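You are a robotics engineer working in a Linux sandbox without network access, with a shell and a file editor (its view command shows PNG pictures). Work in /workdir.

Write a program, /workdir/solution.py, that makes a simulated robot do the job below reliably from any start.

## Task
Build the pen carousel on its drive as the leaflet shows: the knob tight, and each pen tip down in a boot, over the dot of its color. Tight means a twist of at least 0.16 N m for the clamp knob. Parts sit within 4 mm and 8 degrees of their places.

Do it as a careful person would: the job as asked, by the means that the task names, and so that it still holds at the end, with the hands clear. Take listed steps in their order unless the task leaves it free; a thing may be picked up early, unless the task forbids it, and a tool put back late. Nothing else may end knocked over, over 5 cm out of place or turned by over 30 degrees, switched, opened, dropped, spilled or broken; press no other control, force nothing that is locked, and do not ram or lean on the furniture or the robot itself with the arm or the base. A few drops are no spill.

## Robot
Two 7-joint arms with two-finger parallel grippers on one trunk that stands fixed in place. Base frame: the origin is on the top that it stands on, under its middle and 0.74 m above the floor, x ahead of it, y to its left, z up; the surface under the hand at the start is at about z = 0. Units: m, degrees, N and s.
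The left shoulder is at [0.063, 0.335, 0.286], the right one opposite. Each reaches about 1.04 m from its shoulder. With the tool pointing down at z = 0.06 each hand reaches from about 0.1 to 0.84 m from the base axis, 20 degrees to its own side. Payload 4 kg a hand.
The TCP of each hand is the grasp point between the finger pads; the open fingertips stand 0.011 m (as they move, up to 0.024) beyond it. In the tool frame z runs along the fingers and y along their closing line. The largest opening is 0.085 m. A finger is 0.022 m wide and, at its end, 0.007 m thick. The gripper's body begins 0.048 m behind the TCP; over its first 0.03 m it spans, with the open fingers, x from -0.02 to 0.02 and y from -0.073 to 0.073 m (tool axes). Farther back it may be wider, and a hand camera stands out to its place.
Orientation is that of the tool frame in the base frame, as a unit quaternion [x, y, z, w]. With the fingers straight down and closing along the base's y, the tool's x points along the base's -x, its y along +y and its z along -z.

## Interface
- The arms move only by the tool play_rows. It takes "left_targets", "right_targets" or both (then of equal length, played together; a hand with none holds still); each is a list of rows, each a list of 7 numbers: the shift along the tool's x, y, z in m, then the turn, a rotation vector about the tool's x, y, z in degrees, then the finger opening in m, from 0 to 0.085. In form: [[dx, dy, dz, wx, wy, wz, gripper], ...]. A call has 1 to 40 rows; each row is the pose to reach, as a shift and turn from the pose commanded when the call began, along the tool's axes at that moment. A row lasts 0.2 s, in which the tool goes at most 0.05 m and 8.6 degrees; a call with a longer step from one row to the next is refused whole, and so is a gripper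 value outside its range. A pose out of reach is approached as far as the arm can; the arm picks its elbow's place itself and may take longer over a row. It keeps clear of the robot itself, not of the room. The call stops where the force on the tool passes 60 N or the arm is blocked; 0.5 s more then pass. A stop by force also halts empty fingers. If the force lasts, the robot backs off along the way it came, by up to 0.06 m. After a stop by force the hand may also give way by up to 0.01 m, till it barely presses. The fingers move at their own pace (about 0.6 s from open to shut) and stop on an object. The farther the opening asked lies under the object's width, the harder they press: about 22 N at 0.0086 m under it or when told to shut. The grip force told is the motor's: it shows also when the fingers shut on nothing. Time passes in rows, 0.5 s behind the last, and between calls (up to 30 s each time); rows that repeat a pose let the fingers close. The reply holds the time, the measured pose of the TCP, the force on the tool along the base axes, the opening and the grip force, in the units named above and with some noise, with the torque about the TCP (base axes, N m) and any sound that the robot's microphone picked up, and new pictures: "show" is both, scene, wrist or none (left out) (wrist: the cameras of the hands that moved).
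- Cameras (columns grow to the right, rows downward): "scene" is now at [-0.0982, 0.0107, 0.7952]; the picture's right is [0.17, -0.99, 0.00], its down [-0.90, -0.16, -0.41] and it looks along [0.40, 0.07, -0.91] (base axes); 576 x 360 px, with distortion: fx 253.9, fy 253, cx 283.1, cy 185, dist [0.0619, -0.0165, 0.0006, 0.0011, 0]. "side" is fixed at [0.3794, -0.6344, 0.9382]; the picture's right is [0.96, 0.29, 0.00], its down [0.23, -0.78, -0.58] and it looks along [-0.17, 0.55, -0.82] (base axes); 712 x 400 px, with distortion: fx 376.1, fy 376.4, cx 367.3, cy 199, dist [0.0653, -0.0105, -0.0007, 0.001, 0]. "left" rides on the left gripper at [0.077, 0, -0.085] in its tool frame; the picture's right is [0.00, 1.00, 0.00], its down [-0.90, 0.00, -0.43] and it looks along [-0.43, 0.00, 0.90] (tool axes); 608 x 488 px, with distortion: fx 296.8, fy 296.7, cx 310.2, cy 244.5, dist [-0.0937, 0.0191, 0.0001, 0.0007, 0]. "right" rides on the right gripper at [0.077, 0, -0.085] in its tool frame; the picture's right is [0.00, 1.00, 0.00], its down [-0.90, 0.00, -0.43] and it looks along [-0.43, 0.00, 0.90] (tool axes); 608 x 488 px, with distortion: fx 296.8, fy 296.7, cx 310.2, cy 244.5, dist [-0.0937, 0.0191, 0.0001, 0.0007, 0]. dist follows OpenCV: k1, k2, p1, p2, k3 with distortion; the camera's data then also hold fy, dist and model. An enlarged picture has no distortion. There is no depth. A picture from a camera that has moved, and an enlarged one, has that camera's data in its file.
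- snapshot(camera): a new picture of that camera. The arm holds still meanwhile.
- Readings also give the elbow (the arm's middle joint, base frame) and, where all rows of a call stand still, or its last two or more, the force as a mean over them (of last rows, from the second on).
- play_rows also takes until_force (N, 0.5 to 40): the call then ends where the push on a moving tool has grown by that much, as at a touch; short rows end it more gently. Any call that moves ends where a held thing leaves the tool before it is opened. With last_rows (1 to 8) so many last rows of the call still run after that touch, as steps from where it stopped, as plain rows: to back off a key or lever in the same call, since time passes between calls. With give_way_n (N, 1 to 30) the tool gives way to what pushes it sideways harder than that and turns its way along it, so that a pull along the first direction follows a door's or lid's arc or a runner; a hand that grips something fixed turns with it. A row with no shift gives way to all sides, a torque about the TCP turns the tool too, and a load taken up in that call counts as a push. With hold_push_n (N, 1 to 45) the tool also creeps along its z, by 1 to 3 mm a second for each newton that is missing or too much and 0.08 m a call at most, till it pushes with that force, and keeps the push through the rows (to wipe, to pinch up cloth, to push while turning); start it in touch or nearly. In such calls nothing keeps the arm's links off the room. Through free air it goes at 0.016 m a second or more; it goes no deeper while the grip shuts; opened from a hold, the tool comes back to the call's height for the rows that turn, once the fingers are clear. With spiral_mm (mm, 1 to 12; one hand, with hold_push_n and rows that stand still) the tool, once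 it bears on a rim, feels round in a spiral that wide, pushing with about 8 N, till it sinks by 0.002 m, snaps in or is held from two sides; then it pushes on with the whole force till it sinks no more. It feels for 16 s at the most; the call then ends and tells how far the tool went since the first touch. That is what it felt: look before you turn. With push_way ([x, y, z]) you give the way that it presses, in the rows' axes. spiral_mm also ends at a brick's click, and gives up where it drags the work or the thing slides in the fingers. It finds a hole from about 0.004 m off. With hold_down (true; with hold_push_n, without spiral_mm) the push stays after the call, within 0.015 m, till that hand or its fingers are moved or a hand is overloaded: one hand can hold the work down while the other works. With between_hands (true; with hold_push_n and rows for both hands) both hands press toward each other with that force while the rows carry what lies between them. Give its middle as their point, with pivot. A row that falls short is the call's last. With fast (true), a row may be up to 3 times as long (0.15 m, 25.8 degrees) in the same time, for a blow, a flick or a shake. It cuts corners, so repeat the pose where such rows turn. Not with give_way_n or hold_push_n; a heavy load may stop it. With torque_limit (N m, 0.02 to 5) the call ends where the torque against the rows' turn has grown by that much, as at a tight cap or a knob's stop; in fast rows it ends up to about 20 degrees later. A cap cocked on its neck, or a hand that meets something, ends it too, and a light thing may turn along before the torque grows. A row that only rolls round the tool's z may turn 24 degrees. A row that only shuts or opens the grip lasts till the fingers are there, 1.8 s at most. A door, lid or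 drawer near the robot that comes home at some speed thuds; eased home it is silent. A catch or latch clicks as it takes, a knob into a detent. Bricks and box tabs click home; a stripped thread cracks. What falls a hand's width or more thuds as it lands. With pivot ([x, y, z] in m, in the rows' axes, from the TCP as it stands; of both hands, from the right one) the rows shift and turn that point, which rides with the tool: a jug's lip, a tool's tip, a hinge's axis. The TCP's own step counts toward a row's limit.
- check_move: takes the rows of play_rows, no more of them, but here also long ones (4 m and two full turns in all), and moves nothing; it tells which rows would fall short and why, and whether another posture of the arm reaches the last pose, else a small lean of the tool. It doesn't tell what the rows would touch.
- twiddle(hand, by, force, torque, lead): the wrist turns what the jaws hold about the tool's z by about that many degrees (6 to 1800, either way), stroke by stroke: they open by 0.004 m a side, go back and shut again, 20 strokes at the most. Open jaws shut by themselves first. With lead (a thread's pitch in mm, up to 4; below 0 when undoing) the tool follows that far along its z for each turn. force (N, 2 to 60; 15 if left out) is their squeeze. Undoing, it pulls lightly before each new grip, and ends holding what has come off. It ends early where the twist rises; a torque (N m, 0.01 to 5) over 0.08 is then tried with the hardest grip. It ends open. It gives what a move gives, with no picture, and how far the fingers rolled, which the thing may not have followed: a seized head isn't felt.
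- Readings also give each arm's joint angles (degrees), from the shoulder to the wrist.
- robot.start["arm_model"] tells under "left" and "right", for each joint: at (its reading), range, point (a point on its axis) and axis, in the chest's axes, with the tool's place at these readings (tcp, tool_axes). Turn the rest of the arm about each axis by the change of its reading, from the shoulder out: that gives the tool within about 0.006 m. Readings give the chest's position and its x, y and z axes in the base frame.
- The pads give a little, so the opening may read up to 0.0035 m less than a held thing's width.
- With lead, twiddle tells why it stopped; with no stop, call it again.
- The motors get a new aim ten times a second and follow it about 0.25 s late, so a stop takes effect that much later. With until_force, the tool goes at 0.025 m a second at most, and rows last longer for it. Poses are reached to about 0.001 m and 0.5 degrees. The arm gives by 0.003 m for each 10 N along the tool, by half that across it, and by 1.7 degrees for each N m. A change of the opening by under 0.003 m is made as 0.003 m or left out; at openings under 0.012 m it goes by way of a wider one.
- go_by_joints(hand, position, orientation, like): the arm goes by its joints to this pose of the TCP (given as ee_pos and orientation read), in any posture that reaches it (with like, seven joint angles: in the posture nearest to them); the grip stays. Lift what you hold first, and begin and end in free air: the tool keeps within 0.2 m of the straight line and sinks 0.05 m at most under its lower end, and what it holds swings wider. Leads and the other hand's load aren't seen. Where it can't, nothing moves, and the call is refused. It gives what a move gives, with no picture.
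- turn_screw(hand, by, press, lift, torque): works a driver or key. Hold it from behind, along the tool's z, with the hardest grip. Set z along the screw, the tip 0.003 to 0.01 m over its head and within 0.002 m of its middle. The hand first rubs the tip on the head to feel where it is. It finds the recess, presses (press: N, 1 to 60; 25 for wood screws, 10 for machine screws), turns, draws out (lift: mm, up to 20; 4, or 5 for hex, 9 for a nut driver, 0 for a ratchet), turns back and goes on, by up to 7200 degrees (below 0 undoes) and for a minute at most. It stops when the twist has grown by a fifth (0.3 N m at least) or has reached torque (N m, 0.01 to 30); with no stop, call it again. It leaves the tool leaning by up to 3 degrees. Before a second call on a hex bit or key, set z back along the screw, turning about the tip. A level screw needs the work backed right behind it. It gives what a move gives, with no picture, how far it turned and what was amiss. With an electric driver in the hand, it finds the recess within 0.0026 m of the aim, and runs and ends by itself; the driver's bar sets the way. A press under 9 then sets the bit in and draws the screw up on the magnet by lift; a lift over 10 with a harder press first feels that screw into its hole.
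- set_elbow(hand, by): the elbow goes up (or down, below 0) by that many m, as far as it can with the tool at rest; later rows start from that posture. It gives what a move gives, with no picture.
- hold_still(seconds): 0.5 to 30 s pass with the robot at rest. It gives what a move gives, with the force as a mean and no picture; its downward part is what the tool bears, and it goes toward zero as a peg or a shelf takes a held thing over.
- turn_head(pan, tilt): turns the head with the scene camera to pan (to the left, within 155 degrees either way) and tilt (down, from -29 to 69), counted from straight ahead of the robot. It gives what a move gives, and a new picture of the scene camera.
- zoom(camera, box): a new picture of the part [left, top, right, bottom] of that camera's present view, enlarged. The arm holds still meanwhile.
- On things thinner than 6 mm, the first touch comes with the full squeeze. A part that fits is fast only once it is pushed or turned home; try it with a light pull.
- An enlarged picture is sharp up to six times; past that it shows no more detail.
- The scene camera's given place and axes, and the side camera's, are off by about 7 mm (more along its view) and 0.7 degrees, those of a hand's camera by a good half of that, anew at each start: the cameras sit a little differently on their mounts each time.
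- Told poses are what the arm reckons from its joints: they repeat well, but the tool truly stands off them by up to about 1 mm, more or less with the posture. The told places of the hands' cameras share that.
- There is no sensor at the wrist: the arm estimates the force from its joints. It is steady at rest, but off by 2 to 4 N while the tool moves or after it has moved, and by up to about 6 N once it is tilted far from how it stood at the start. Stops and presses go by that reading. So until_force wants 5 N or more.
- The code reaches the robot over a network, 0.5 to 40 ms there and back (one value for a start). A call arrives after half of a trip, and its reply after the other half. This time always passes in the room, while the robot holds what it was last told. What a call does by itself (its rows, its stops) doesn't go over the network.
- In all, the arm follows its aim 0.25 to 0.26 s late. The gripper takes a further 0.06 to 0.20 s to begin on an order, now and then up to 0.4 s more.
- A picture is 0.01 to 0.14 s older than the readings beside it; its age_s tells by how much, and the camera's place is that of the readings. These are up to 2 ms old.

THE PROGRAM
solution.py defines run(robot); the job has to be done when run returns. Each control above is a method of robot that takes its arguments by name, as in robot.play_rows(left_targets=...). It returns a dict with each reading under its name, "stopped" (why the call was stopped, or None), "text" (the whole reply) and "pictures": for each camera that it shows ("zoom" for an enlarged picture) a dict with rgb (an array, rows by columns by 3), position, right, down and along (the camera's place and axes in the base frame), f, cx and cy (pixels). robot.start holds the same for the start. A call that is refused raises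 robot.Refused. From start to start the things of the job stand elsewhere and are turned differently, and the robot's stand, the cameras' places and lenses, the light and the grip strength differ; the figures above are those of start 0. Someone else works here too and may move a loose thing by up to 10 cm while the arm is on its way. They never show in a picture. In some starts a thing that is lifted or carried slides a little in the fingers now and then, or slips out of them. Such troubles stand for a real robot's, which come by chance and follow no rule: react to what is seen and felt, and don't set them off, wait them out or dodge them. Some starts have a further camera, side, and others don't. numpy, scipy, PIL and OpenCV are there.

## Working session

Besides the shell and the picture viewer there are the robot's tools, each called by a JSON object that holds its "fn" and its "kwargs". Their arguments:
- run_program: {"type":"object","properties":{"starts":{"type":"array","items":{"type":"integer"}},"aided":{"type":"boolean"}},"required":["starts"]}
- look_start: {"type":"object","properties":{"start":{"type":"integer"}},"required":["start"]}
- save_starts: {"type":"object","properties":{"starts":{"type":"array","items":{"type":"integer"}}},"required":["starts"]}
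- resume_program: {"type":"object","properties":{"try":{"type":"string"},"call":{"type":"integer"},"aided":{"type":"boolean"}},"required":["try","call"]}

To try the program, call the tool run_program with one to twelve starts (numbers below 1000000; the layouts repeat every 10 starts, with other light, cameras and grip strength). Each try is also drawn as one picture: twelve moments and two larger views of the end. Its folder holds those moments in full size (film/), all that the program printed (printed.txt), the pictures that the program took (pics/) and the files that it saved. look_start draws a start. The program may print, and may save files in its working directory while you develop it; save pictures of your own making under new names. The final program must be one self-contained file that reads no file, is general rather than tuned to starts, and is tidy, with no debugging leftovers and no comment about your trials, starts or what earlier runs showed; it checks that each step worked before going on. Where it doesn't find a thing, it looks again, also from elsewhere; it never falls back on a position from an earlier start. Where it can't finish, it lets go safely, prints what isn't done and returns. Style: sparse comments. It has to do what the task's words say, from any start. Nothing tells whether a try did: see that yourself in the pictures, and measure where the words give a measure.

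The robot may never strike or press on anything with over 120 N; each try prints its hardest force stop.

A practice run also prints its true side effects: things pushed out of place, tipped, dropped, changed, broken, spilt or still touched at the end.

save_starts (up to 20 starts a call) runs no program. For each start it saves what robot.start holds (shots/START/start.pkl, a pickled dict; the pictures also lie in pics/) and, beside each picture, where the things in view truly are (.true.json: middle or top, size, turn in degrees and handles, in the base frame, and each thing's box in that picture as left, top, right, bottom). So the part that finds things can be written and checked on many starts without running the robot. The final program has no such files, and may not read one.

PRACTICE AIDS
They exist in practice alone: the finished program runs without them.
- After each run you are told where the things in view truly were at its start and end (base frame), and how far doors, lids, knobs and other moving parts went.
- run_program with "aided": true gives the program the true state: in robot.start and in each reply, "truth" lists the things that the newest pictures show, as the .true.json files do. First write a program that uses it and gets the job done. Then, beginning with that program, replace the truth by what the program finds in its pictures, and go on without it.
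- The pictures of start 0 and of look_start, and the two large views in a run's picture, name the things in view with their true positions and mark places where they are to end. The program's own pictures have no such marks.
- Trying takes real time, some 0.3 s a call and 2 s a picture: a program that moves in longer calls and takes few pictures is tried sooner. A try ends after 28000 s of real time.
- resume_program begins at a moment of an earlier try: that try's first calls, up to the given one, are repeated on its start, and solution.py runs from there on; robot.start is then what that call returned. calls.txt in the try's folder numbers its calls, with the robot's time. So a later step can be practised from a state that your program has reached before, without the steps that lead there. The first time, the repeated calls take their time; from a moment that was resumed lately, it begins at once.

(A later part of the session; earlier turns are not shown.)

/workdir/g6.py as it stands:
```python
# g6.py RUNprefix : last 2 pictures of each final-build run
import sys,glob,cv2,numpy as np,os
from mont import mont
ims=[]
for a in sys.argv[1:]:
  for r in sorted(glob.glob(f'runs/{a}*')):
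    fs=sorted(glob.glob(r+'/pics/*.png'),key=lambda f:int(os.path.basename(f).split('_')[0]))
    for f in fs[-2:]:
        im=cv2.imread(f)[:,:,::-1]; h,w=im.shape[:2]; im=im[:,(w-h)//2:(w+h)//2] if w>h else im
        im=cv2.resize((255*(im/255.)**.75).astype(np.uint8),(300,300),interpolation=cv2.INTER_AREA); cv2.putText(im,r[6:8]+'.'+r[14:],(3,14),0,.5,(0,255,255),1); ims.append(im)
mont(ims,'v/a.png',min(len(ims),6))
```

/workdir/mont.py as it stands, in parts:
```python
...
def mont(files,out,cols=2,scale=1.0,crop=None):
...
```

View /workdir/v/a.png

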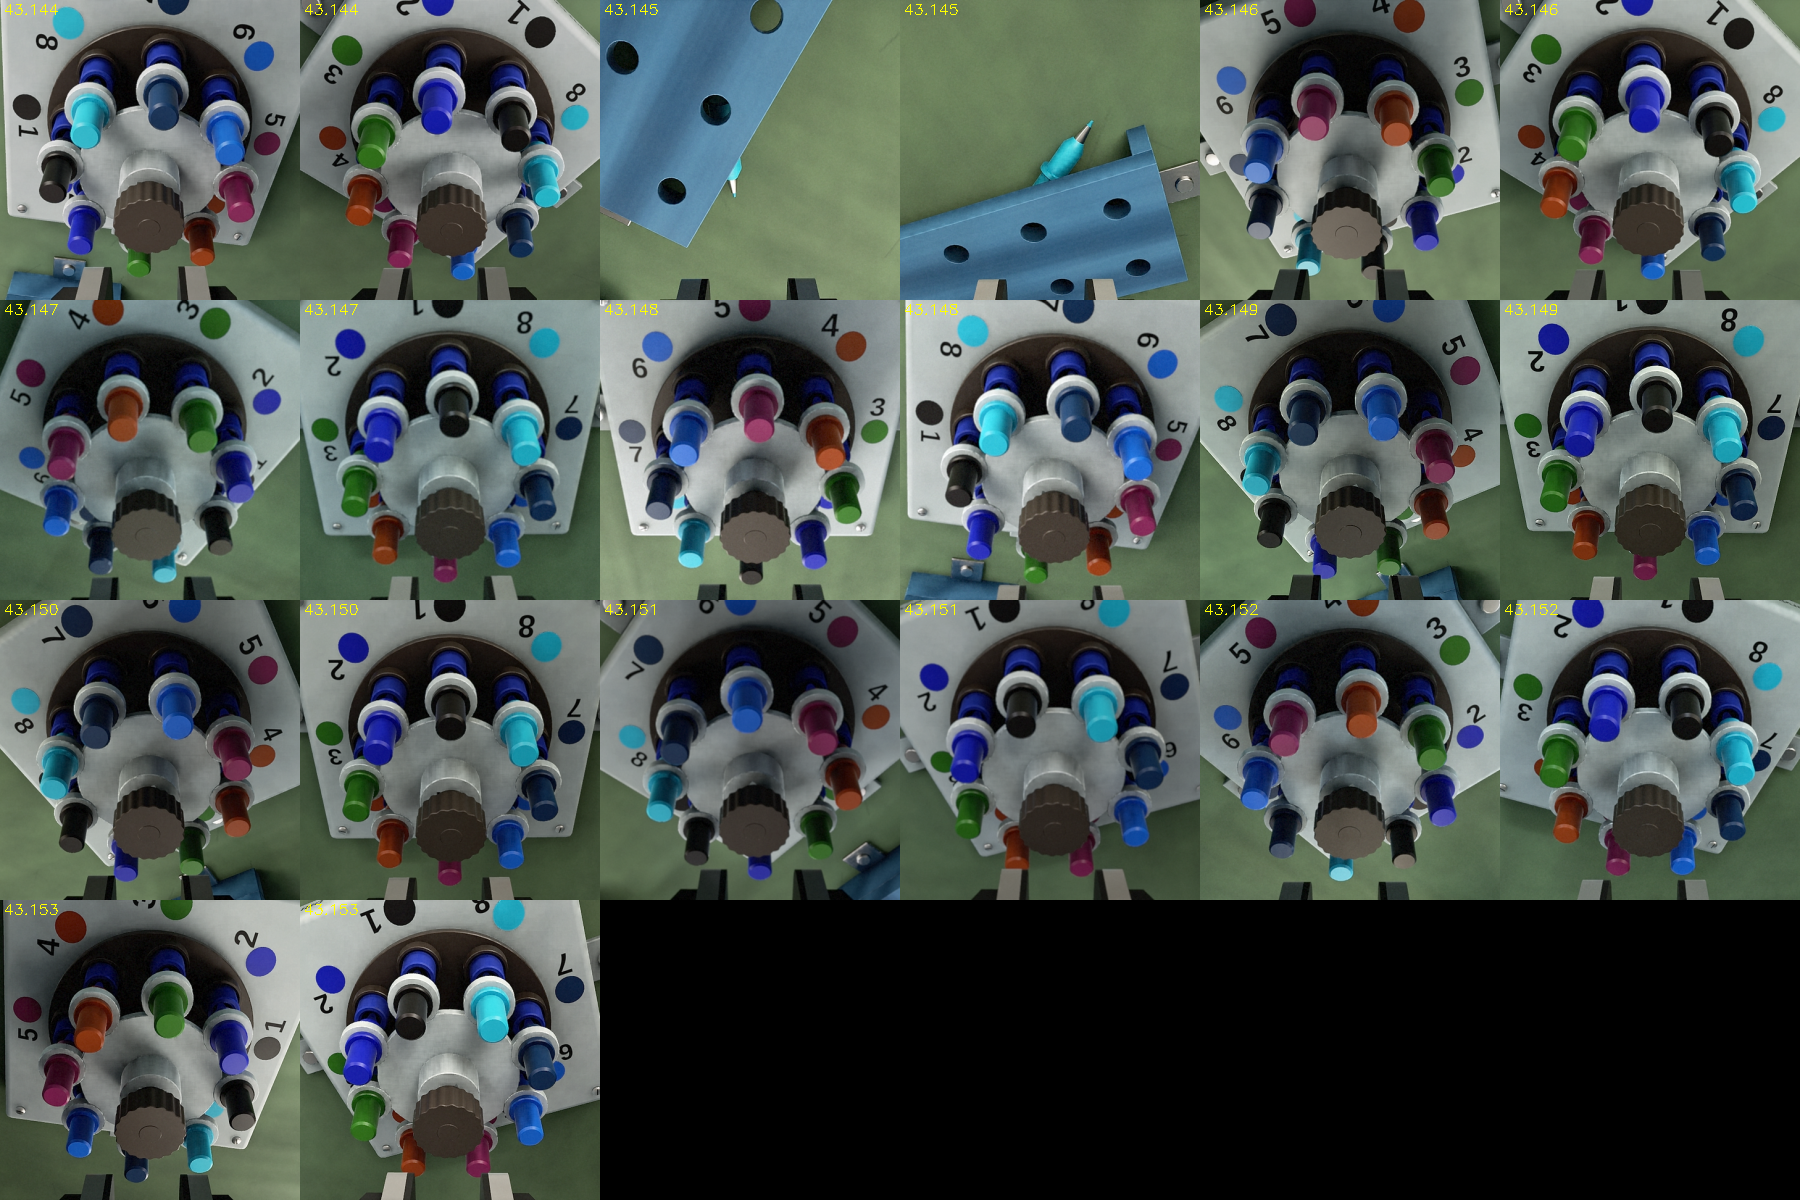

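```bash
cd /workdir && sed -i 's/cv2.imread(f)\[:,:,::-1\]/cv2.imread(f)/' g6.py && cat mont.py
ls runs/043_start145/pics/*.png | xargs -n1 basename | sort -n | awk -F_ '$1>520{printf "%s ",$1}'; echo; cat runs/043_start145/pics/$(ls runs/043_start145/pics | grep json | sort -n | tail -1); awk '$2>1811' runs/043_start145/calls.txt | awk '{printf "%s:%d:%s ", $1,$2,substr($4,1,1)}' | cut -c1-3000
```

```text
import cv2, numpy as np, sys
def mont(files,out,cols=2,scale=1.0,crop=None):
    ims=[]
    for f in files:
        im=cv2.imread(f) if isinstance(f,str) else f
        if crop: im=im[crop[1]:crop[3],crop[0]:crop[2]]
        ims.append(cv2.resize(im,None,fx=scale,fy=scale,interpolation=cv2.INTER_CUBIC))
    h=max(i.shape[0] for i in ims); w=max(i.shape[1] for i in ims)
    rows=(len(ims)+cols-1)//cols
    o=np.zeros((rows*h,cols*w,3),np.uint8)
    for k,i in enumerate(ims):
        o[(k//cols)*h:(k//cols)*h+i.shape[0],(k%cols)*w:(k%cols)*w+i.shape[1]]=i
    cv2.imwrite(out,o)
if __name__=='__main__':
    mont(sys.argv[4:],sys.argv[1],int(sys.argv[2]),float(sys.argv[3]))
526 528 539 541 551 553 555 557 559 561 563 565 567 569 573 587 589 591 597 598 605 607 609 611 613 615 617 619 621 624 628 634 636 639 642 644 646 648 650 652 654 656 658 660 662 664 666 668 670 672 676 678 680 682 684 686 688 690 692 694 696 698 700 702 704 706 708 710 712 714 716 718 720 722 724 726 729 732 736 738 740 742 745 747 752 754 758 761 763 765 767 769 771 773 775 777 779 781 783 785 787 789 791 793 795 797 800 803 807 809 811 813 815 817 819 821 823 825 827 829 831 833 835 837 839 842 844 846 848 850 852 855 857 859 861 863 865 867 869 871 873 875 878 880 884 887 889 893 895 898 900 902 905 907 909 914 916 918 920 922 924 926 928 930 
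{"position": [0.0982, -0.184, 0.2251], "right": [0.3443, 0.9388, -0.0014], "down": [0.7139, -0.2608, 0.6498], "along": [0.6097, -0.2247, -0.7601], "f": 784.0, "cx": 306.2, "cy": 358.8, "age_s": 0.035}684:1811:g 685:1811:z 686:1815:g 687:1815:z 688:1827:g 689:1829:g 690:1829:z 691:1833:g 692:1833:z 693:1841:g 694:1843:g 695:1847:g 696:1849:g 697:1849:z 698:1855:g 699:1855:z 700:1859:g 701:1863:g 702:1863:z 703:1873:g 704:1874:g 705:1874:z 706:1876:g 707:1876:z 708:1878:g 709:1878:z 710:1880:g 711:1880:z 712:1882:g 713:1882:z 714:1883:g 715:1883:z 716:1891:g 717:1891:z 718:1898:g 719:1898:z 720:1904:g 721:1904:z 722:1910:g 723:1910:z 724:1918:g 725:1918:z 726:1919:g 727:1919:z 728:1921:g 729:1921:z 730:1925:g 731:1925:z 732:1927:g 733:1927:z 734:1928:g 735:1928:z 736:1933:g 737:1933:z 738:1939:g 739:1939:z 740:1945:g 741:1945:z 742:1970:g 743:1970:z 744:1974:g 745:1976:g 746:1976:z 747:1977:p 748:1982:g 749:1985:g 750:1985:z 751:1989:g 752:1989:z 753:1991:g 754:1991:z 755:1992:g 756:1992:z 757:1996:g 758:1996:z 759:1998:g 760:1998:z 761:1999:g 762:1999:z 763:2004:g 764:2004:z 765:2010:g 766:2010:z 767:2016:g 768:2016:z 769:2036:g 770:2036:z 771:2043:g 772:2043:z 773:2045:g 774:2045:z 775:2046:g 776:2046:z 777:2050:g 778:2050:z 779:2051:g 780:2051:z 781:2052:g 782:2052:z 783:2057:g 784:2058:g 785:2058:z 786:2060:g 787:2060:z 788:2061:g 789:2061:z 790:2065:g 791:2065:z 792:2067:g 793:2067:z 794:2068:g 795:2068:z 796:2074:g 797:2074:z 798:2079:g 799:2079:z 800:2088:g 801:2088:z 802:2096:g 803:2096:z 804:2101:g 805:2101:z 806:2103:g 807:2103:z 808:2104:g 809:2104:z 810:2108:g 811:2108:z 812:2109:g 813:2109:z 814:2111:g 815:2111:z 816:2121:g 817:2121:z 818:2132:g 819:2134:g 820:2134:z 821:2137:g 822:2137:z 823:2141:g 824:2156:g 825:2158:g 826:2158:z 827:2161:g 828:2166:g 829:2166:z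 830:2173:g 831:2173:z 832:2185:g 833:2187:g 834:2187:z 835:2191:g 836:2191:z 837:2200:g 838:2205:g 839:2205:z 840:2208:g 841:2208:z 842:2222:g 843:2222:z 844:2227:g 845:2232:g 846:2232:z 847:2237:g 848:2237:z 849:2240:g 850:2240:z 851:2244:g 852:2246:g 853:2250:g 854:2252:g 855:2252:z 856:2254:g 857:2254:z 858:2255:g 859:2255:z 860:2258:g 861:2258:z 862:2259:g 863:2259:z 864:2261:g 865:2261:z 866:2269:g 867:2269:z 868:2276:g 869:2276:z 870:2282:g 871:2282:z 872:2290:g 
```

```bash
cd /workdir && sed -n '1,400p' src/h_job.py
```

```text
# The pens of the leaflet's last two steps, as their dots' colours relative to the mat.
PEN_STEPS = [
    {"orange": (2.9, 0.93, 0.14), "purple": (0.8, 0.21, 1.66), "blue": (0.11, 0.5, 2.0), "green": (0.17, 1.16, 0.4)},
    {"yellow": (3.3, 2.6, 0.48), "brown": (0.74, 0.3, 0.14), "red": (2.1, 0.24, 0.22), "black": (0.17, 0.2, 0.24)}]
KNOB_DOWN, KNOB_TORQUE, TIGHT = 0.09, 0.3, 0.2


class Builder(Planner):
    def __init__(self, robot):
        super().__init__(robot)
        self.steps = [[Seat("wheel", None)], [Seat("boot", dot) for dot in range(8)]]
        self.steps += [[Seat(kind, None)] for kind in ("sleeve", "guide", "knob")]
        self.names, self.lost, self.tight = {}, [], False

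    def add_pen_steps(self):
        names = [name for step in PEN_STEPS for name in step]
        colours = [colour for step in PEN_STEPS for colour in step.values()]
        dots = linear_sum_assignment([mismatch(colour, self.busy.palette.dots) for colour in colours])[1]
        pens = [Seat("pen", int(dot)) for dot in dots]
        self.names = {seat: name + " pen" for seat, name in zip(pens, names)}
        self.steps += [pens[:4], pens[4:]]

    def name(self, thing):
        return self.names.get((thing.kind, thing.dot), thing.kind)

    def empty(self, seats):
        filled = [(part.kind, part.dot) for part in self.room.parts if part.fitted]
        return [seat for seat in seats if seat not in filled]

    def matching(self, seat):
        return [part for part in self.loose()
                if part.kind == seat.kind and (part.kind != "pen" or part.dot == seat.dot)]

    def sits(self, part, seat):
        seated = self.seated(seat)
        off = part.along(part.height) - seated.along(part.height)
        return math.hypot(*off[:2]) < 0.003 and abs(off[2]) < 0.003 and part.axes[2, 2] > 0.992

    def lose(self, part):
        self.room.parts.remove(part)
        self.lost.append(part)

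    def miss(self, seat):
        self.lost.append(Part(seat.kind, self.drive[:3], np.eye(3), seat.dot))

    def choose(self, seats):
        """A plan, and its seat if any: for what has fallen onto the drive, the handiest part, or one in its way."""
        seats = seats[:1] if seats[0].kind == "boot" else seats
        pairs = [(part, seat) for seat in seats for part in self.matching(seat)]
        strays = [part for part in self.loose() if apart(part.middle, self.drive) < 0.07]
        if strays:
            pairs = [(part, dict(pairs).get(part) if len(strays) == 1 else None) for part in strays]
        if not pairs:
            self.miss(seats[0])
            raise Trouble("the %s isn't in sight" % self.name(seats[0]))
        plans = []
        for part, seat in sorted(pairs, key=lambda pair: -pair[0].p[1] * self.busy.side):
            plan = self.plan_for(part, seat, self.arms)
            plans += [(plan, seat)] if plan else []
            if plan and plan.cost < 2.5:
                break
        if not plans:
            return self.plan_room(pairs[0][0], seats[0].kind if strays else None), None
        plan, seat = min(plans, key=lambda pair: pair[0].cost)
        for other in self.loose() if plan.cost > 7.5 else []:
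            easier = 0 < apart(other.middle, plan.part.middle) < 0.03 and self.plan_for(other, None, self.arms)
            if easier and easier.cost < plan.cost - 4.5:
                return easier, None
        return plan, seat

    def plan_room(self, stuck, kind):
        """A plan to take away a neighbour of a part, loose or of that kind."""
        for part in sorted(self.room.parts, key=lambda part: apart(part.middle, stuck.middle)):
            if 0 < apart(part.middle, stuck.middle) < 0.07 and (not part.fitted or part.kind == kind):
                plan = self.plan_for(part, None, self.arms)
                if plan:
                    return plan
        self.lose(stuck)
        self.dead_ends += 1
        raise Trouble("the fingers have no room at the " + self.name(stuck))

    def come_near(self, plan):
        """Goes to where the grip begins; gives the view from there, after one from above if that one is flat."""
        arm, middle, views = plan.arm, plan.part.middle, []
        back, radius = -BACK_OFF * plan.axes[:, 2], 0.07 if plan.part.large else 0.05
        self.use(arm)
        if unit(plan.p + back + plan.axes @ LENS - middle)[2] < 0.7:
            frames = tool_axes(bearing(plan.axes[:, 0]) + np.arange(-90, 91, 30), -15)
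            views += [arm.look(middle, radius)] if arm.go_to(middle - 0.14 * frames[..., 2], frames) else []
        arm.reach(plan, back, plan.q[0])
        return views + [arm.look(middle, radius)]

    def approach(self, plan, seat):
        """Goes near the part and looks at it; gives the plan for the part as it lies now."""
        part = plan.part
        for attempt in range(5):
            arm, views = plan.arm, self.come_near(plan)
            if not self.track(views, part):
                self.lose(part)
                raise Trouble("the %s isn't where it was" % self.name(part))
            if part.kind == "pen" and not part.fitted:
                part.unlike = unlike_dots([self.sight(views[0], part)], part)
                if trade_dots(self.loose_pens()):
                    raise Trouble("a pen has another colour than it seemed")
            for other in self.loose():
                if other is not part and apart(other.middle, part.middle) < 0.04:
                    self.track(views, other)
            plan = self.plan_for(part, seat, [arm]) or self.plan_for(part, seat, [arm.other])
            if not plan:
                break
            if plan.arm is arm and np.abs(plan.q[0] - arm.q).max() < 12:
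                return plan
            if plan.arm is arm and attempt > 1:
                arm.reach(plan, -BACK_OFF * plan.axes[:, 2], plan.q[0])
                return plan
        raise Trouble("there is no good grip on the " + self.name(part))

    def descend(self, plan):
        """Goes to a plan's pose from straight above it."""
        arm = plan.arm
        arm.move(plan.p + 0.035 * UP, plan.axes, opening=plan.opening)
        if arm.stopped or arm.lower(plan.p) > 0.0025 or apart(arm.p, plan.p) > 0.003:
            arm.shun(plan)
            raise Trouble("the fingers didn't get down to the " + self.name(plan.part))

    def nudge(self, plan):
        arm, pen, before = plan.arm, plan.part, plan.part.middle
        print("nudge", pen.dot, arm.name, "cost %.1f" % plan.cost, pen.middle, plan.width, plan.stroke, plan.p, round(math.degrees(math.asin(plan.axes[2, 0]))))  # DEV
        arm.grip(0)
        self.descend(plan)
        rolling = np.linalg.norm(plan.stroke) > 1.9 * plan.width
        start = plan.p - 0.002 * rolling * UP
        arm.move(start)
        arm.move(start + plan.stroke, step=0.003, until_force=15)
        pen.p += (0.8 if rolling else 1) * plan.width * unit(plan.stroke)
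        arm.move(arm.aim[0] + 0.035 * UP, step=0.012)
        arm.move(plan.p - BACK_OFF * plan.axes[:, 2], opening=0.03)
        if not self.track([arm.look(pen.middle, 0.05)], pen):
            self.lose(pen)
        elif apart(pen.middle, before) < 0.002:
            arm.shun(plan)

    def way_out(self, part):
        """The level shift that draws a part out from under the rack."""
        rack, points = self.room.rack, np.vstack(part.solids())
        if not rack or part.middle[2] > RACK_TOP or outside(rack, points).min() > 0:
            return np.zeros(3)
        centre, way = at_height(rack, 0), heading(rack[2] + 90)
        way = way * np.sign((part.middle - centre) @ way)
        return way * min(RACK_HALF[1] + 0.004 - ((points - centre) @ way).min(), 0.05)

    def take(self, plan):
        arm, part = plan.arm, plan.part
        print("take", part.kind, part.dot, arm.name, "cost %.1f" % plan.cost, part.middle, plan.width, plan.opening, round(math.degrees(math.asin(plan.axes[2, 0]))))  # DEV
        self.descend(plan)
        arm.grip(max(plan.width - 0.008, 0))
        if arm.stopped or arm.squeeze < 2 or not arm.opening + 0.0015 < arm.width < plan.width + 0.006:
            arm.shun(plan)
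            raise Trouble("the fingers didn't get the " + self.name(part))
        self.room.parts.remove(part)
        arm.load = part.within(arm.p, arm.axes)
        arm.load.fitted = False
        if abs(arm.load.axes[1, 2]) < 0.5:
            arm.load.p[1] -= arm.load.along(FITS[part.kind].hold)[1]
        out = self.way_out(part)
        for shift, step in [(out + 0.002 * UP, 0.008)] * bool(out.any()) + [(out + CARRY * UP, 0.015)]:
            arm.move(plan.p + shift, step=step)
            arm.check_load()

    def look_at_load(self, arm):
        """Corrects how the load sits in the fingers; False if it has slid too far to tell."""
        part = arm.load.moved(arm.p, arm.axes)
        if part.kind == "boot":
            part.shape = part.shape * [1, 1, 1, 0.88, 1, 0.88]
        view = arm.look(part.middle, 0.06 if part.large else 0.035)
        sights, closing = [(view, view.cover())], arm.axes[:, 1]
        if part.kind == "pen":
            found = fit_held_pen(sights, part, closing)
            steady = found.support > 0.5
        else:
            across, spin = np.cross(closing, unit(part.middle - view.place)), [part.axes[:, 2]] * part.large
            found = fit_part(sights, part, [closing, across], spin)
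            tipped = fit_part(sights, found, [closing, across], [closing] + spin,
                              reaches=(0.002, 0.001, 0.0007, 0.0005))
            slid = (found.middle - part.middle) @ across
            steady = found.support > 0.3 and abs(slid) < 0.0015 and tipped.axes[:, 2] @ part.axes[:, 2] > 0.992
            found.p -= slid * across
        print("   load", part.kind, arm.axes.T @ (found.middle - part.middle) * 1000, "%.2f" % found.support, Rotation.from_matrix(part.axes @ found.axes.T).as_rotvec(degrees=True) @ arm.axes, steady)  # DEV
        if steady:
            found.shape = arm.load.shape
            arm.load = found.within(arm.p, arm.axes)
        return steady

    def look_at_carrier(self, arm):
        """Corrects the pose of the wheel or guide, which have some play on the spindle."""
        carrier = self.carrier()
        if carrier:
            view = arm.look(carrier.middle, 0.065)
            centred = Part(carrier.kind, at_height(self.drive, carrier.p[2]), carrier.axes)
            found = fit_part([self.sight(view, carrier)], centred, view.across(carrier.middle), [UP],
                             reaches=(0.0025, 0.001, 0.0007))
            play = wrap(bearing(found.axes[:, 0]) - self.flats, 45)
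            print("   carrier", (found.p - centred.p) * 1000, "%.1f %.2f" % (play, found.support))  # DEV
            if found.support > 0.5 and apart(found.p, self.drive) < 0.0025 and abs(play) < 4:
                carrier.p, carrier.axes = at_height(found.p, carrier.p[2]), found.axes

    def deliver(self, arm, seat, width):
        """Puts the load into its seat; False if it doesn't go in as it is held."""
        plan, misses = self.placing(arm, arm.load, seat, width, arm.q), 0
        for attempt in range(5):
            if not plan or misses > 1:
                break
            if attempt == 0 or np.abs(plan.q[2] - arm.q).max() > 12:
                arm.reach(plan, (HOVER - plan.part.p[2]) * UP, plan.q[2])
            if not self.look_at_load(arm):
                break
            self.look_at_carrier(arm)
            plan = self.placing(arm, arm.load, seat, width, arm.q)
            if not plan or np.abs(plan.q[2] - arm.q).max() > 12:
                continue
            above = plan.p + (HOVER - plan.part.p[2]) * UP
            arm.move(above, plan.axes)
            arm.check_load()
            rise = plan.part.p[2] - FITS[seat.kind].seat
            fall = rise + arm.lower(plan.p)
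            if seat.kind in ("boot", "knob") and FITS[seat.kind].fall <= fall < 0.01 and arm.squeeze > 2:
                print("   feel", "%.1f" % (fall * 1000), (arm.p - plan.p) * 1000)  # DEV
                fall = rise + arm.feel_in(plan.p)
            print("   seat", seat, "fall %.1f" % (fall * 1000), "cost %.1f" % plan.cost, (arm.p - plan.p) * 1000)  # DEV
            if arm.squeeze < 2:
                raise Trouble("the %s slipped out" % self.name(seat))
            if fall < FITS[seat.kind].fall:
                self.release(plan)
                self.confirm(arm, plan.part)
                return True
            misses += 1
            arm.move(above, step=0.015)
            arm.check_load()
        return False

    def release(self, plan):
        arm = plan.arm
        arm.grip(plan.opening)
        arm.load = None
        self.room.parts.append(plan.part)
        arm.move(arm.aim[0] + 0.035 * UP, step=0.015)
        arm.move(plan.p - BACK_OFF * plan.axes[:, 2])

    def confirm(self, arm, part):
        """Counts a part that was just let go as fitted, if it shows in its seat."""
        part.p[2] = FITS[part.kind].seat
        view = arm.look(part.middle, 0.07 if part.large else 0.035)
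        found = fit_part([self.sight(view, part)], part, view.across(part.middle), [UP] * part.large,
                         reaches=(0.003, 0.0015, 0.0007))
        print("   confirm", part.kind, (found.middle - part.middle) * 1000, round(found.support, 2))  # DEV
        if found.support < 0.55 or np.linalg.norm(found.middle - part.middle) > 0.002:
            self.lose(part)
            raise Trouble("the %s doesn't seem to sit right" % self.name(part))
        part.p, part.axes, part.fitted = at_height(found.p, part.p[2]), found.axes, True

    def review(self, kind):
        """Looks at the carousel from all sides; False if a part of that kind doesn't sit in its own seat."""
        views, good = self.circle(at_height(self.drive, 0.05)), True
        parts = [part for part in self.room.parts if part.kind == kind and part.fitted]
        for part in parts:
            sights = [self.sight(view, part) for view in views]
            found, part.unlike = fit_part(sights, part, np.eye(3)), unlike_dots(sights, part)
            print("   review", kind, part.dot, (found.middle - self.seated(Seat(kind, part.dot)).middle) * 1000, round(found.support, 2))  # DEV
            upside_down = kind == "pen" and wrong_way(sights, found)
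            print("   nib %.2f" % pointedness(sights, found)) if kind == "pen" else 0  # DEV
            if found.support < 0.5 or upside_down or not self.sits(found, Seat(kind, part.dot)):
                self.lose(part)
                good = False
        return good and not (kind == "pen" and trade_dots(parts))

    def set_down(self, arm, seat):
        plan = self.laying(arm, arm.load, seat, arm.width)
        if not plan:
            raise Trouble("there is no free spot for the " + self.name(arm.load))
        print("lay", plan.part.middle, "cost %.1f" % plan.cost)  # DEV
        arm.reach(plan, CARRY * UP, plan.q[2])
        arm.lower(plan.p)
        self.release(plan)
        self.laid[seat] += 1
        plan.part.p[2] -= np.vstack(plan.part.solids())[:, 2].min()

    def tighten(self):
        """Screws the knob down, with the arm whose elbow has room to swing."""
        arm, knob = self.arms[1], next(part for part in self.room.parts if part.kind == "knob")
        self.use(arm)
        p = knob.along(0.011 + fingertip(0.03))
        arm.grip(0.042)
        if not arm.go_to(p + 0.04 * UP, tool_axes(bearing(p - arm.shoulder) + np.array([30, 60]))):
            raise Trouble("the knob is out of reach")
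        if arm.lower(p) > 0.002:
            raise Trouble("the fingers met something at the knob")
        stops = 0
        for _ in range(8):
            stops += arm.twist(KNOB_TORQUE) > TIGHT
            if stops == 2:
                break
        arm.move(arm.p + 0.05 * UP, opening=0.042)
        knob.p[2] = KNOB_DOWN
        found = fit_part([self.sight(view, knob) for view in self.circle(at_height(self.drive, 0.08))], knob, np.eye(3))
        print("   knob", found.p, round(found.support, 2), stops)  # DEV
        self.tight = stops == 2 and found.support > 0.45 and abs(found.p[2] - KNOB_DOWN) < 0.002
        if not self.tight:
            knob.p[2] = (KNOB_DOWN + FITS["knob"].seat) / 2
            raise Trouble("the knob isn't down and tight")

    def free_hand(self):
        """After a setback: lifts the hand clear, and puts down what it still holds."""
        arm = self.busy
        if arm.load is None or arm.squeeze < 2 or arm.width < 0.001:
            if arm.load is not None:
                self.lost.append(arm.load.moved(arm.p, arm.axes))
            arm.load = None
            if arm.squeeze > 1 or arm.opening < 0.012:
                arm.grip(arm.width + 0.006)
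        if arm.p[2] < 0.15:
            arm.move(at_height(arm.p, 0.16), step=0.02)
        if arm.load is not None:
            arm.check_load()
            self.set_down(arm, None)

    def advance(self, step):
        """One try to get on with a step; True once it is done and checked."""
        while self.lost:
            self.find(self.lost[0])
            del self.lost[0]
        for seat in self.empty(step):
            for part in self.matching(seat):
                if self.sits(part, seat):
                    part.fitted, part.dot = True, seat.dot
        if self.empty(step):
            plan, seat = self.choose(self.empty(step))
            plan = self.approach(plan, seat)
            if plan.stroke is not None:
                self.nudge(plan)
                return False
            self.take(plan)
            if not (seat and self.deliver(plan.arm, seat, plan.width)):
                self.set_down(plan.arm, seat)
            return False
        if step[0].kind == "knob":
            self.tighten()
        return len(step) == 1 or self.review(step[0].kind)

    def carry_out(self, step):
        trouble = None
        for _ in range(14 + 6 * len(step)):
            if trouble and self.dead_ends > 7:
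                break
            try:
                if trouble:
                    self.free_hand()
                trouble = None
                if self.advance(step):
                    return
            except Exception as setback:
                print("TROUBLE", setback if isinstance(setback, Trouble) else __import__("traceback").format_exc()[-600:].replace(";", ","))  # DEV
                trouble = setback
        raise trouble or Trouble("the %s doesn't go in" % step[0].kind)

    def build(self):
        for arm in self.arms:
            self.park(arm)
        self.survey()
        self.add_pen_steps()
        for step in self.steps:
            for i, seat in enumerate(step):
                if len(self.matching(seat)) <= i * (seat.kind == "boot"):
                    self.miss(seat)
        for step in self.steps[:-1] + [self.steps[-2] + self.steps[-1]]:
            self.carry_out(step)

    def withdraw(self):
        """Puts down what is still held, and takes the hand away."""
        for _ in range(3):
            with contextlib.suppress(Trouble):
                self.free_hand()
                self.park(self.busy)
                return
        arm = self.busy
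        if arm.load is not None:
            arm.lower(at_height(arm.p, 0.02))
            arm.grip(arm.width + 0.01)
            arm.move(arm.p + 0.12 * UP)

    def undone(self):
        """What is still to do, in words."""
        left = ["fit the " + self.name(seat) for step in self.steps for seat in self.empty(step)]
        left += ["tighten the knob"] * (not self.tight) + ["fit the pens"] * (not self.names)
        return ", ".join(task + " (%d times)" % count * (count > 1) for task, count in Counter(left).items())


def run(robot):
    job = Builder(robot)
```

```bash
cd /workdir && cat > g7.py <<'E'
# g7.py RUNDIR size cols n... : montage of pics of a final-build run by pic number (or a:b)
import sys,glob,cv2,numpy as np,os,json
from mont import mont
r='runs/'+sys.argv[1]; S=int(sys.argv[2]); cols=int(sys.argv[3])
fs={int(os.path.basename(f).split('_')[0]):f for f in glob.glob(r+'/pics/*.png')}
sel=[]
for a in sys.argv[4:]:
    if ':' in a: lo,hi=map(int,a.split(':')); sel+=[k for k in sorted(fs) if lo<=k<=hi]
    else: sel.append(int(a))
ims=[]
for k in sel:
    im=cv2.imread(fs[k]); h,w=im.shape[:2]; s=S/max(h,w)
    im=cv2.resize((255*(im/255.)**.75).astype(np.uint8),None,fx=s,fy=s,interpolation=cv2.INTER_AREA); cv2.putText(im,str(k),(3,14),0,.5,(0,255,255),1); ims.append(im)
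mont(ims,'v/a.png',cols)
E
python3 g7.py 043_start145 220 8 539:636
```

```text
(no output)
```

View /workdir/v/a.png

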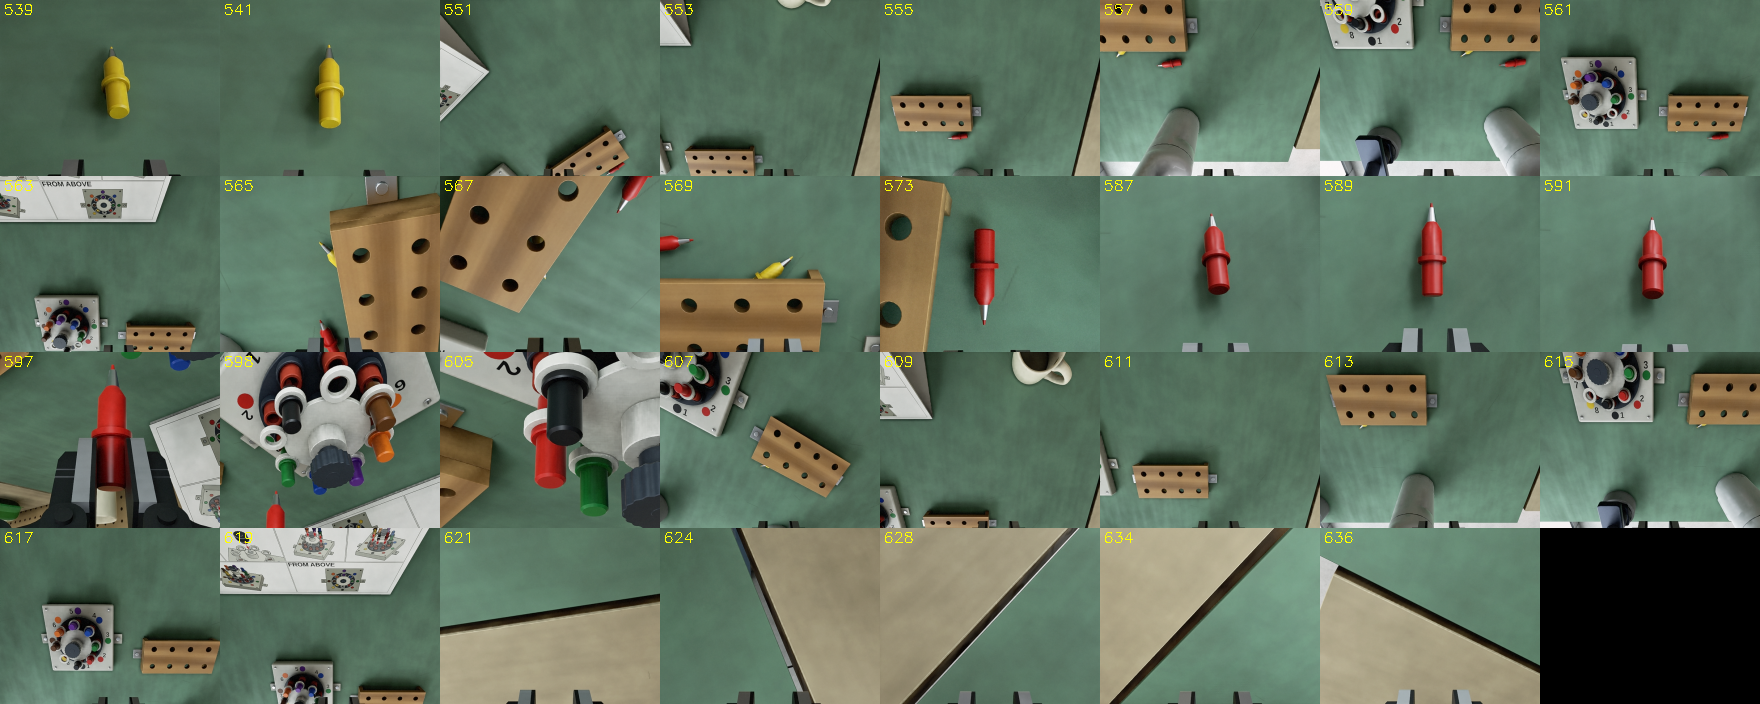

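```bash
cd /workdir && cat src/g_plan.py
```

```text
Seat = namedtuple("Seat", "kind dot")
Plan = namedtuple("Plan", "cost arm part p axes q width opening stroke", defaults=[None])
# A part's width where it is held, the fingertips' height on it, its seat's height, and from how high it may fall in.
Fit = namedtuple("Fit", "width hold seat fall")
FITS = {"wheel": Fit(0.028, 0.011, 0.029, 0.003), "boot": Fit(0.016, 0.011, 0.0335, 0.0022),
        "sleeve": Fit(0.025, 0.006, 0.053, 0.025), "guide": Fit(0.028, 0.009, 0.07, 0.003),
        "knob": Fit(0.0292, 0.013, 0.0965, 0.003), "pen": Fit(0.012, 0.044, 0.042, 0.014)}
# Lean toward the cap, the fingertips' distance from the nib, greatest sideways lean and drawback for a lying pen.
PEN_HOLDS = [(57, 0.0405, 16, 0), (45, 0.0435, 16, 0.1), (35, 0.047, 16, 0.4), (20, 0.048, 16, 0.2),
             (0, 0.0485, 24, 0.2), (-20, 0.052, 24, 0.6), (-35, 0.055, 16, 0.8), (0, 0.058, 24, 0.8),
             (25, COLLAR, 0, 0.1), (0, COLLAR, 24, 0), (-25, COLLAR, 0, 0.1),
             (35, 0.015, 16, 0.8), (20, 0.0175, 24, 0.6), (0, 0.021, 24, 0.1), (-20, 0.0215, 8, 0.1),
             (-40, 0.024, 8, 0.2), (-57, 0.028, 16, 0.3), (20, 0.011, 24, 1), (0, 0.011, 24, 0.8),
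             (0, 0, 24, 5), (0, -0.003, 0, 6), (0, 0.062, 24, 5)]
# Lean toward the top, and drawback, for any other part that lies on its side.
TOPPLED_HOLDS = [(45, 0), (35, 0.2), (55, 0.2), (20, 2), (0, 2), (-30, 2.2)]
BACK_OFF, CARRY, HOVER, NIB_WIDTH = 0.085, 0.07, 0.125, 0.0055


def tip_height(tilt, roll=0, opening=0.0):
    """The middle of the fingertips over the ground, with their lowest corner just clear of it."""
    return 0.0015 + np.sin(np.radians(np.abs([tilt, roll]))) @ [0.011, opening / 2 + 0.005]


def standing_holds(part):
    fit, inverted = FITS[part.kind], part.axes[2, 2] < 0
    stand = part.flipped() if inverted else part
    leans = [(-45, 0), (45, 0)] if inverted else [(tilt, 0) for tilt in range(-45, 46, 15)]
    for tilt, aside in leans + [(0, aside) for aside in (-0.008, -0.005, 0.005, 0.008)]:
        tip = stand.along(max(part.height / 2 if inverted and tilt else fit.hold, tip_height(tilt)))
        drawback = abs(tilt) / 25 + (200 * aside) ** 2 + 2.5 * (inverted and not tilt)
        for axes in stand.axes @ tool_axes(np.arange(0, 360, 15), tilt):
            yield tip + aside * axes[:, 0], axes, fit.width, drawback


def lying_holds(part):
    fit, way = FITS[part.kind], bearing(part.axes[:, 2])
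    lowest = max(np.vstack(part.solids())[:, 2].min(), 0)
    toppled = [(lean, 0.62 * part.height, 16 * (lean == 0), drawback) for lean, drawback in TOPPLED_HOLDS]
    for lean, distance, most_roll, drawback in PEN_HOLDS if part.kind == "pen" else toppled:
        on_axis = part.along(distance)
        width = 2 * part.radius if distance == COLLAR else fit.width if distance > 0 else NIB_WIDTH
        ground = max(lowest, on_axis[2] - part.radius - 0.003)
        tip = at_height(on_axis, ground + max(tip_height(lean), part.radius - 0.007))
        centre = at_height(on_axis, min(on_axis[2], part.middle[2]))
        for turn, tilt in ((180, -lean), (0, lean)):
            yield tip, tool_axes(way + turn, tilt), width, drawback + 0.2 * (not turn)
            for roll in range(-most_roll, most_roll + 1, 8):
                depth = min(centre[2] - ground - tip_height(lean, roll, width), 0.0025)
                yield (centre + depth * tool_axes(way + turn, 0, roll)[:, 2], tool_axes(way + turn, tilt, roll), width,
                       drawback + 1 + abs(roll) / 12 + abs(lean) / 60)
    by_the_ends = tool_axes(way + np.array([[-90], [90]]), np.arange(-45, 46, 15)).reshape(-1, 3, 3)
    for axes in by_the_ends if part.kind != "pen" else []:
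        for depth, aside in itertools.product((0.003, -0.002), (0, -0.005, 0.005)):
            tip = part.middle + depth * axes[:, 2] + aside * axes[:, 0]
            yield tip, axes, part.height, 3 + abs(axes[2, 0]) + 60 * (abs(aside) - depth)


def holds(part):
    """Ways to take a resting part: the middle of the fingertips, tool axes, width and drawback."""
    return list(standing_holds(part) if abs(part.axes[2, 2]) > 0.77 else lying_holds(part))


def strokes(pen, way, length):
    """Ways to push a lying pen with the shut fingers, or to roll it under them: TCP, tool axes, stroke and drawback."""
    rear = pen.middle - way * ((pen.middle - np.vstack(pen.solids())) @ way).max()
    leans = [(tilt, 0) for tilt in range(-45, 46, 15)] + [(0, roll) for roll in (-35, -20, 20, 35)]
    for spin, (tilt, roll) in itertools.product(range(0, 360, 90), leans):
        axes = tool_axes(bearing(way) + spin, tilt, roll)
        for rise, aside in itertools.product((0.0005, 0.005), (0, -0.004, 0.004, -0.009, 0.009)):
            p = at_height(rear, tip_height(tilt, roll) + rise) + aside * np.cross(UP, way) - fingertip(0) * axes[:, 2]
            balls = posed(hand_balls(0), p, axes)
            low = balls[balls[:, 2] < 0.014]
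            lead = ((low[:, :3] - rear) @ way + low[:, 3]).max()
            drawback = abs(tilt) / 45 + abs(roll) / 25 + 100 * rise + (150 * aside) ** 2
            yield p - (lead + 0.003) * way, axes, (length + 0.003) * way, drawback
        rolls = tilt == roll == spin % 180 == 0 and abs(way @ pen.axes[:, 2]) < 0.5 and length < 0.017
        for aside in (0, -0.003, 0.003) if rolls else []:
            p = pen.middle + (pen.radius + fingertip(0)) * UP + aside * axes[:, 1] + (0.0085 - length) * way
            yield p, axes, 2 * length * way, 0.7 + 100 * abs(aside)


class Planner(Lookout):
    """Chooses arms, grips and postures."""

    def __init__(self, robot):
        super().__init__(robot)
        self.laid = Counter()

    def carrier(self):
        """The wheel or guide that went onto the spindle last."""
        return next((part for part in self.room.parts[::-1] if part.fitted and part.large), None)

    def seated(self, seat, spin=0.0, rise=0.0):
        carrier = self.carrier()
        centre = carrier.p if carrier else self.drive[:3]
        if seat.dot is not None:
            play = wrap(bearing(carrier.axes[:, 0]) - self.flats, 45)
            centre = centre + 0.042 * heading(self.drive[3] + play + 45 * seat.dot)
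        return Part(seat.kind, at_height(centre, FITS[seat.kind].seat + rise), rot("z", self.flats + spin), seat.dot)

    def rate(self, arm, p, axes, opening, rise, skip=()):
        """The cost of working at each of these poses, and the postures backed off from it, at it and risen."""
        back = p - BACK_OFF * axes[..., 2]
        path = np.stack([back, p, p + rise * UP, (back + p + 0.035 * UP) / 2], 1)
        balls = posed(hand_balls(opening), path[:, [0, 1, 3]], axes[:, None])
        gap = self.room.gaps(balls, skip).min((1, 2))
        lowest = (balls[:, 1, :, 2] - balls[:, 1, :, 3] * np.where(balls[:, 1, :, 3] > 0.01, 1.2, 0.7)).min(1)
        cost, q = np.full(len(p), np.inf), np.zeros((len(p), 3, 7))
        free = np.flatnonzero((gap > 0.001) & (lowest > 0))
        if len(free):
            q[free], merit = arm.posture(path[free, :3], axes[free, None])
            cramped = 2.5 * np.maximum(1 - gap[free] / 0.008, 0) ** 2 + 0.3 * np.maximum(1 - gap[free] / 0.02, 0)
            # The arm keeps clear of the robot as if its fingers were wide open.
            spread = posed(hand_balls(0.085)[:-7], path[free][:, [1, 3]], axes[free, None])
            cramped += 5 * ramp(self.room.robot_gaps(spread).min((1, 2)), 0.009, 0)
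            across = 4 * np.maximum(-arm.side * p[free, 1] - 0.12, 0)
            cost[free] = np.where(merit > 0, cramped + across + 1.5 * (1 - merit) ** 2, np.inf)
        for failed in arm.failed:
            same = (np.linalg.norm(p - failed.p, axis=1) < 0.006) & (axes[..., 2] @ failed.axes[:, 2] > 0.98)
            cost += 1.5 * same + 0.5 * (np.abs(q[:, 1] - failed.q[1]).max(1) < 25)
        return cost, q

    def grips(self, part, arms, skip):
        """Plans to take a part, the cheapest first."""
        options, plans = holds(part), []
        for width in {option[2] for option in options}:
            tips, axes, _, drawback = map(np.array, zip(*(option for option in options if option[2] == width)))
            p = tips - fingertip(width) * axes[..., 2]
            for arm in arms:
                for room, risk in ((0.012, 0), (0.007, 0.25), (0.004, 0.7)):
                    cost, q = self.rate(arm, p, axes, width + room, CARRY, skip)
                    cost += drawback + risk + np.abs(q[:, 0] - arm.q).max(1) / 200 + 0.2 * (arm is not self.busy)
                    plans += [Plan(cost[i], arm, part, p[i], axes[i], q[i], width, width + room)
                              for i in np.flatnonzero(np.isfinite(cost))]
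        return sorted(plans, key=lambda plan: plan.cost)

    def placing(self, arm, load, seat, width, q_now, skip=()):
        """The cheapest plan to seat a part that lies like load in the tool frame, or None."""
        targets = [self.seated(seat, spin, min(FITS[seat.kind].fall / 4, 0.003))
                   for spin in np.arange(0, 360, 90 if load.large else 15)]
        axes = np.array([target.axes @ load.axes.T for target in targets])
        if axes[0, 2, 2] > -0.5 or abs(axes[0, 2, 1]) > 0.3:
            return None
        p = targets[0].p - axes @ load.p
        cost, q = self.rate(arm, p, axes, width + 0.005, HOVER - targets[0].p[2], skip)
        cost += np.abs(q[:, 2] - q_now).max(1) / 200
        i = cost.argmin()
        plan = Plan(cost[i], arm, targets[i], p[i], axes[i], q[i], width, width + 0.005)
        return plan if np.isfinite(plan.cost) else None

    def plan_grip(self, part, seat, arms, detour):
        """The best grip, counting the way into the seat or else a detour by the mat; None if there is none."""
        best = None
        for plan in self.grips(part, arms, [part]):
            if best and plan.cost > best.cost - 0.2:
                break
            load = part.within(plan.p, plan.axes)
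            onward = seat and self.placing(plan.arm, load, seat, plan.width, plan.q[2], [part])
            cost = plan.cost + (onward.cost if onward else detour * bool(seat))
            if not best or cost < best.cost:
                best = plan._replace(cost=cost)
        return best

    def plan_stroke(self, pen, moved, way, length, arms):
        """The best stroke on a pen, once it has been moved like that; it may brush other pens aside."""
        p, axes, stroke, drawback = map(np.array, zip(*strokes(moved, way, length)))
        plans = []
        for arm in arms:
            cost, q = self.rate(arm, p, axes, 0, CARRY, [pen])
            cost += self.rate(arm, p + stroke, axes, 0, 0, self.loose_pens())[0] / 2
            cost += drawback + np.abs(q[:, 0] - arm.q).max(1) / 200
            i = cost.argmin()
            if np.isfinite(cost[i]):
                plans.append(Plan(cost[i], arm, pen, p[i], axes[i], q[i], length, 0, stroke[i]))
        return min(plans, key=lambda plan: plan.cost, default=None)

    def plan_nudge(self, pen, arms):
        """The first of the fewest strokes that make a lying pen easier to grip; None if there is no need or no way."""
        def hardship(part):
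            return min([plan.cost for plan in self.grips(part, self.arms, [pen])] + [20])

        def blocked(part):
            balls = part.balls()
            return (self.room.gaps(balls, pens) < least).any() or self.room.gaps(balls, [pen]).min() < -0.003

        if pen.kind != "pen" or abs(pen.axes[2, 2]) > 0.4 or (now := hardship(pen)) < 4:
            return None
        pens, ways = self.loose_pens(), heading(bearing(pen.axes[:, 2]) + np.array([90, -90, 180]))
        least = np.minimum(self.room.gaps(pen.balls(), pens), 0) - 0.001
        depth, lengths = (2, (5, 10, 15, 25)) if now < 20 else (5, (4, 6.5, 9, 11.5, 15, 20, 25, 30))
        front, seen = [(pen, None, 1)], [pen.p]
        for _ in range(depth):
            reached = []
            for (start, first, spent), way in itertools.product(front, ways):
                for length in np.array(lengths) / 1000:
                    moved = start.moved(length * way, np.eye(3))
                    if blocked(moved):
                        break
                    new = all(apart(moved.p, p) > 0.002 for p in seen)
                    if new and (plan := self.plan_stroke(pen, start, way, length, arms)):
                        seen.append(moved.p)
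                        reached.append((moved, first or plan, spent + plan.cost / 4 + 20 * length))
            cost, first = min(((hardship(moved) + spent, first) for moved, first, spent in reached),
                              key=lambda pair: pair[0], default=(now, None))
            if cost < now:
                return first._replace(cost=cost)
            front = reached[::1 + len(reached) // 20]
        return None

    def plan_for(self, part, seat, arms):
        detour, nudge = 4 + 3 * self.laid[seat], self.plan_nudge(part, arms)
        if nudge:
            return nudge._replace(cost=nudge.cost + detour * bool(seat))
        return self.plan_grip(part, seat, arms, detour)

    def free_spots(self, arm):
        """Spots of the mat that lie well apart, the roomiest and handiest first."""
        spots = patch(np.array([0.33, 0, 0.02]), 0.48, 0.03).reshape(-1, 3)
        spots = spots[np.abs(spots[:, 0] - 0.33) < 0.2]
        room = self.room.gaps(np.column_stack([spots, np.full(len(spots), 0.05)])) + 0.05
        stretch = np.abs(np.linalg.norm(spots - arm.shoulder, axis=1) - 0.48)
        effort = np.linalg.norm(spots - arm.p, axis=1) / 2 + stretch - 8 * room
        chosen = []
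        for i in np.argsort(effort):
            if room[i] > 0.03 and all(apart(spots[i], other) > 0.08 for other in chosen):
                chosen.append(spots[i])
        return chosen

    def laying(self, arm, load, seat, width):
        """A plan to put the load on a free spot of the mat, so that it can be taken well from there; or None."""
        tilts = np.arange(-60, 61)
        rise = (tool_axes(0, tilts) @ load.axes[:, 2])[:, 2]
        stands = load.kind != "pen" and rise.max() > 0.99
        tilt = tilts[rise.argmax() if stands else (np.abs(rise) + np.abs(tilts) / 300).argmin()]
        frames, hand = tool_axes(np.arange(0, 360, 30), tilt), hand_balls(width + 0.008)
        height = max(0.0007 - (np.vstack(load.solids()) @ frames[0, 2]).min(),
                     (1.25 * hand[:, 3] - hand[:, :3] @ frames[0, 2]).max())
        best, enough = None, 3.0
        for spot in self.free_spots(arm):
            p = (spot - frames @ load.middle) * [1, 1, 0] + height * UP
            cost, q = self.rate(arm, p, frames, width + 0.008, CARRY)
            cost += np.abs(q[:, 2] - arm.q).max(1) / 200
            for i in np.argsort(cost)[:np.isfinite(cost).sum()]:
                laid = load.moved(p[i], frames[i])
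                again = self.plan_grip(laid, seat, self.arms, 12)
                total = cost[i] + (again.cost if again else 15)
                if not best or total < best.cost:
                    best = Plan(total, arm, laid, p[i], frames[i], q[i], width, width + 0.008)
                enough += 0.1
                if best.cost < enough:
                    return best
        return best
```

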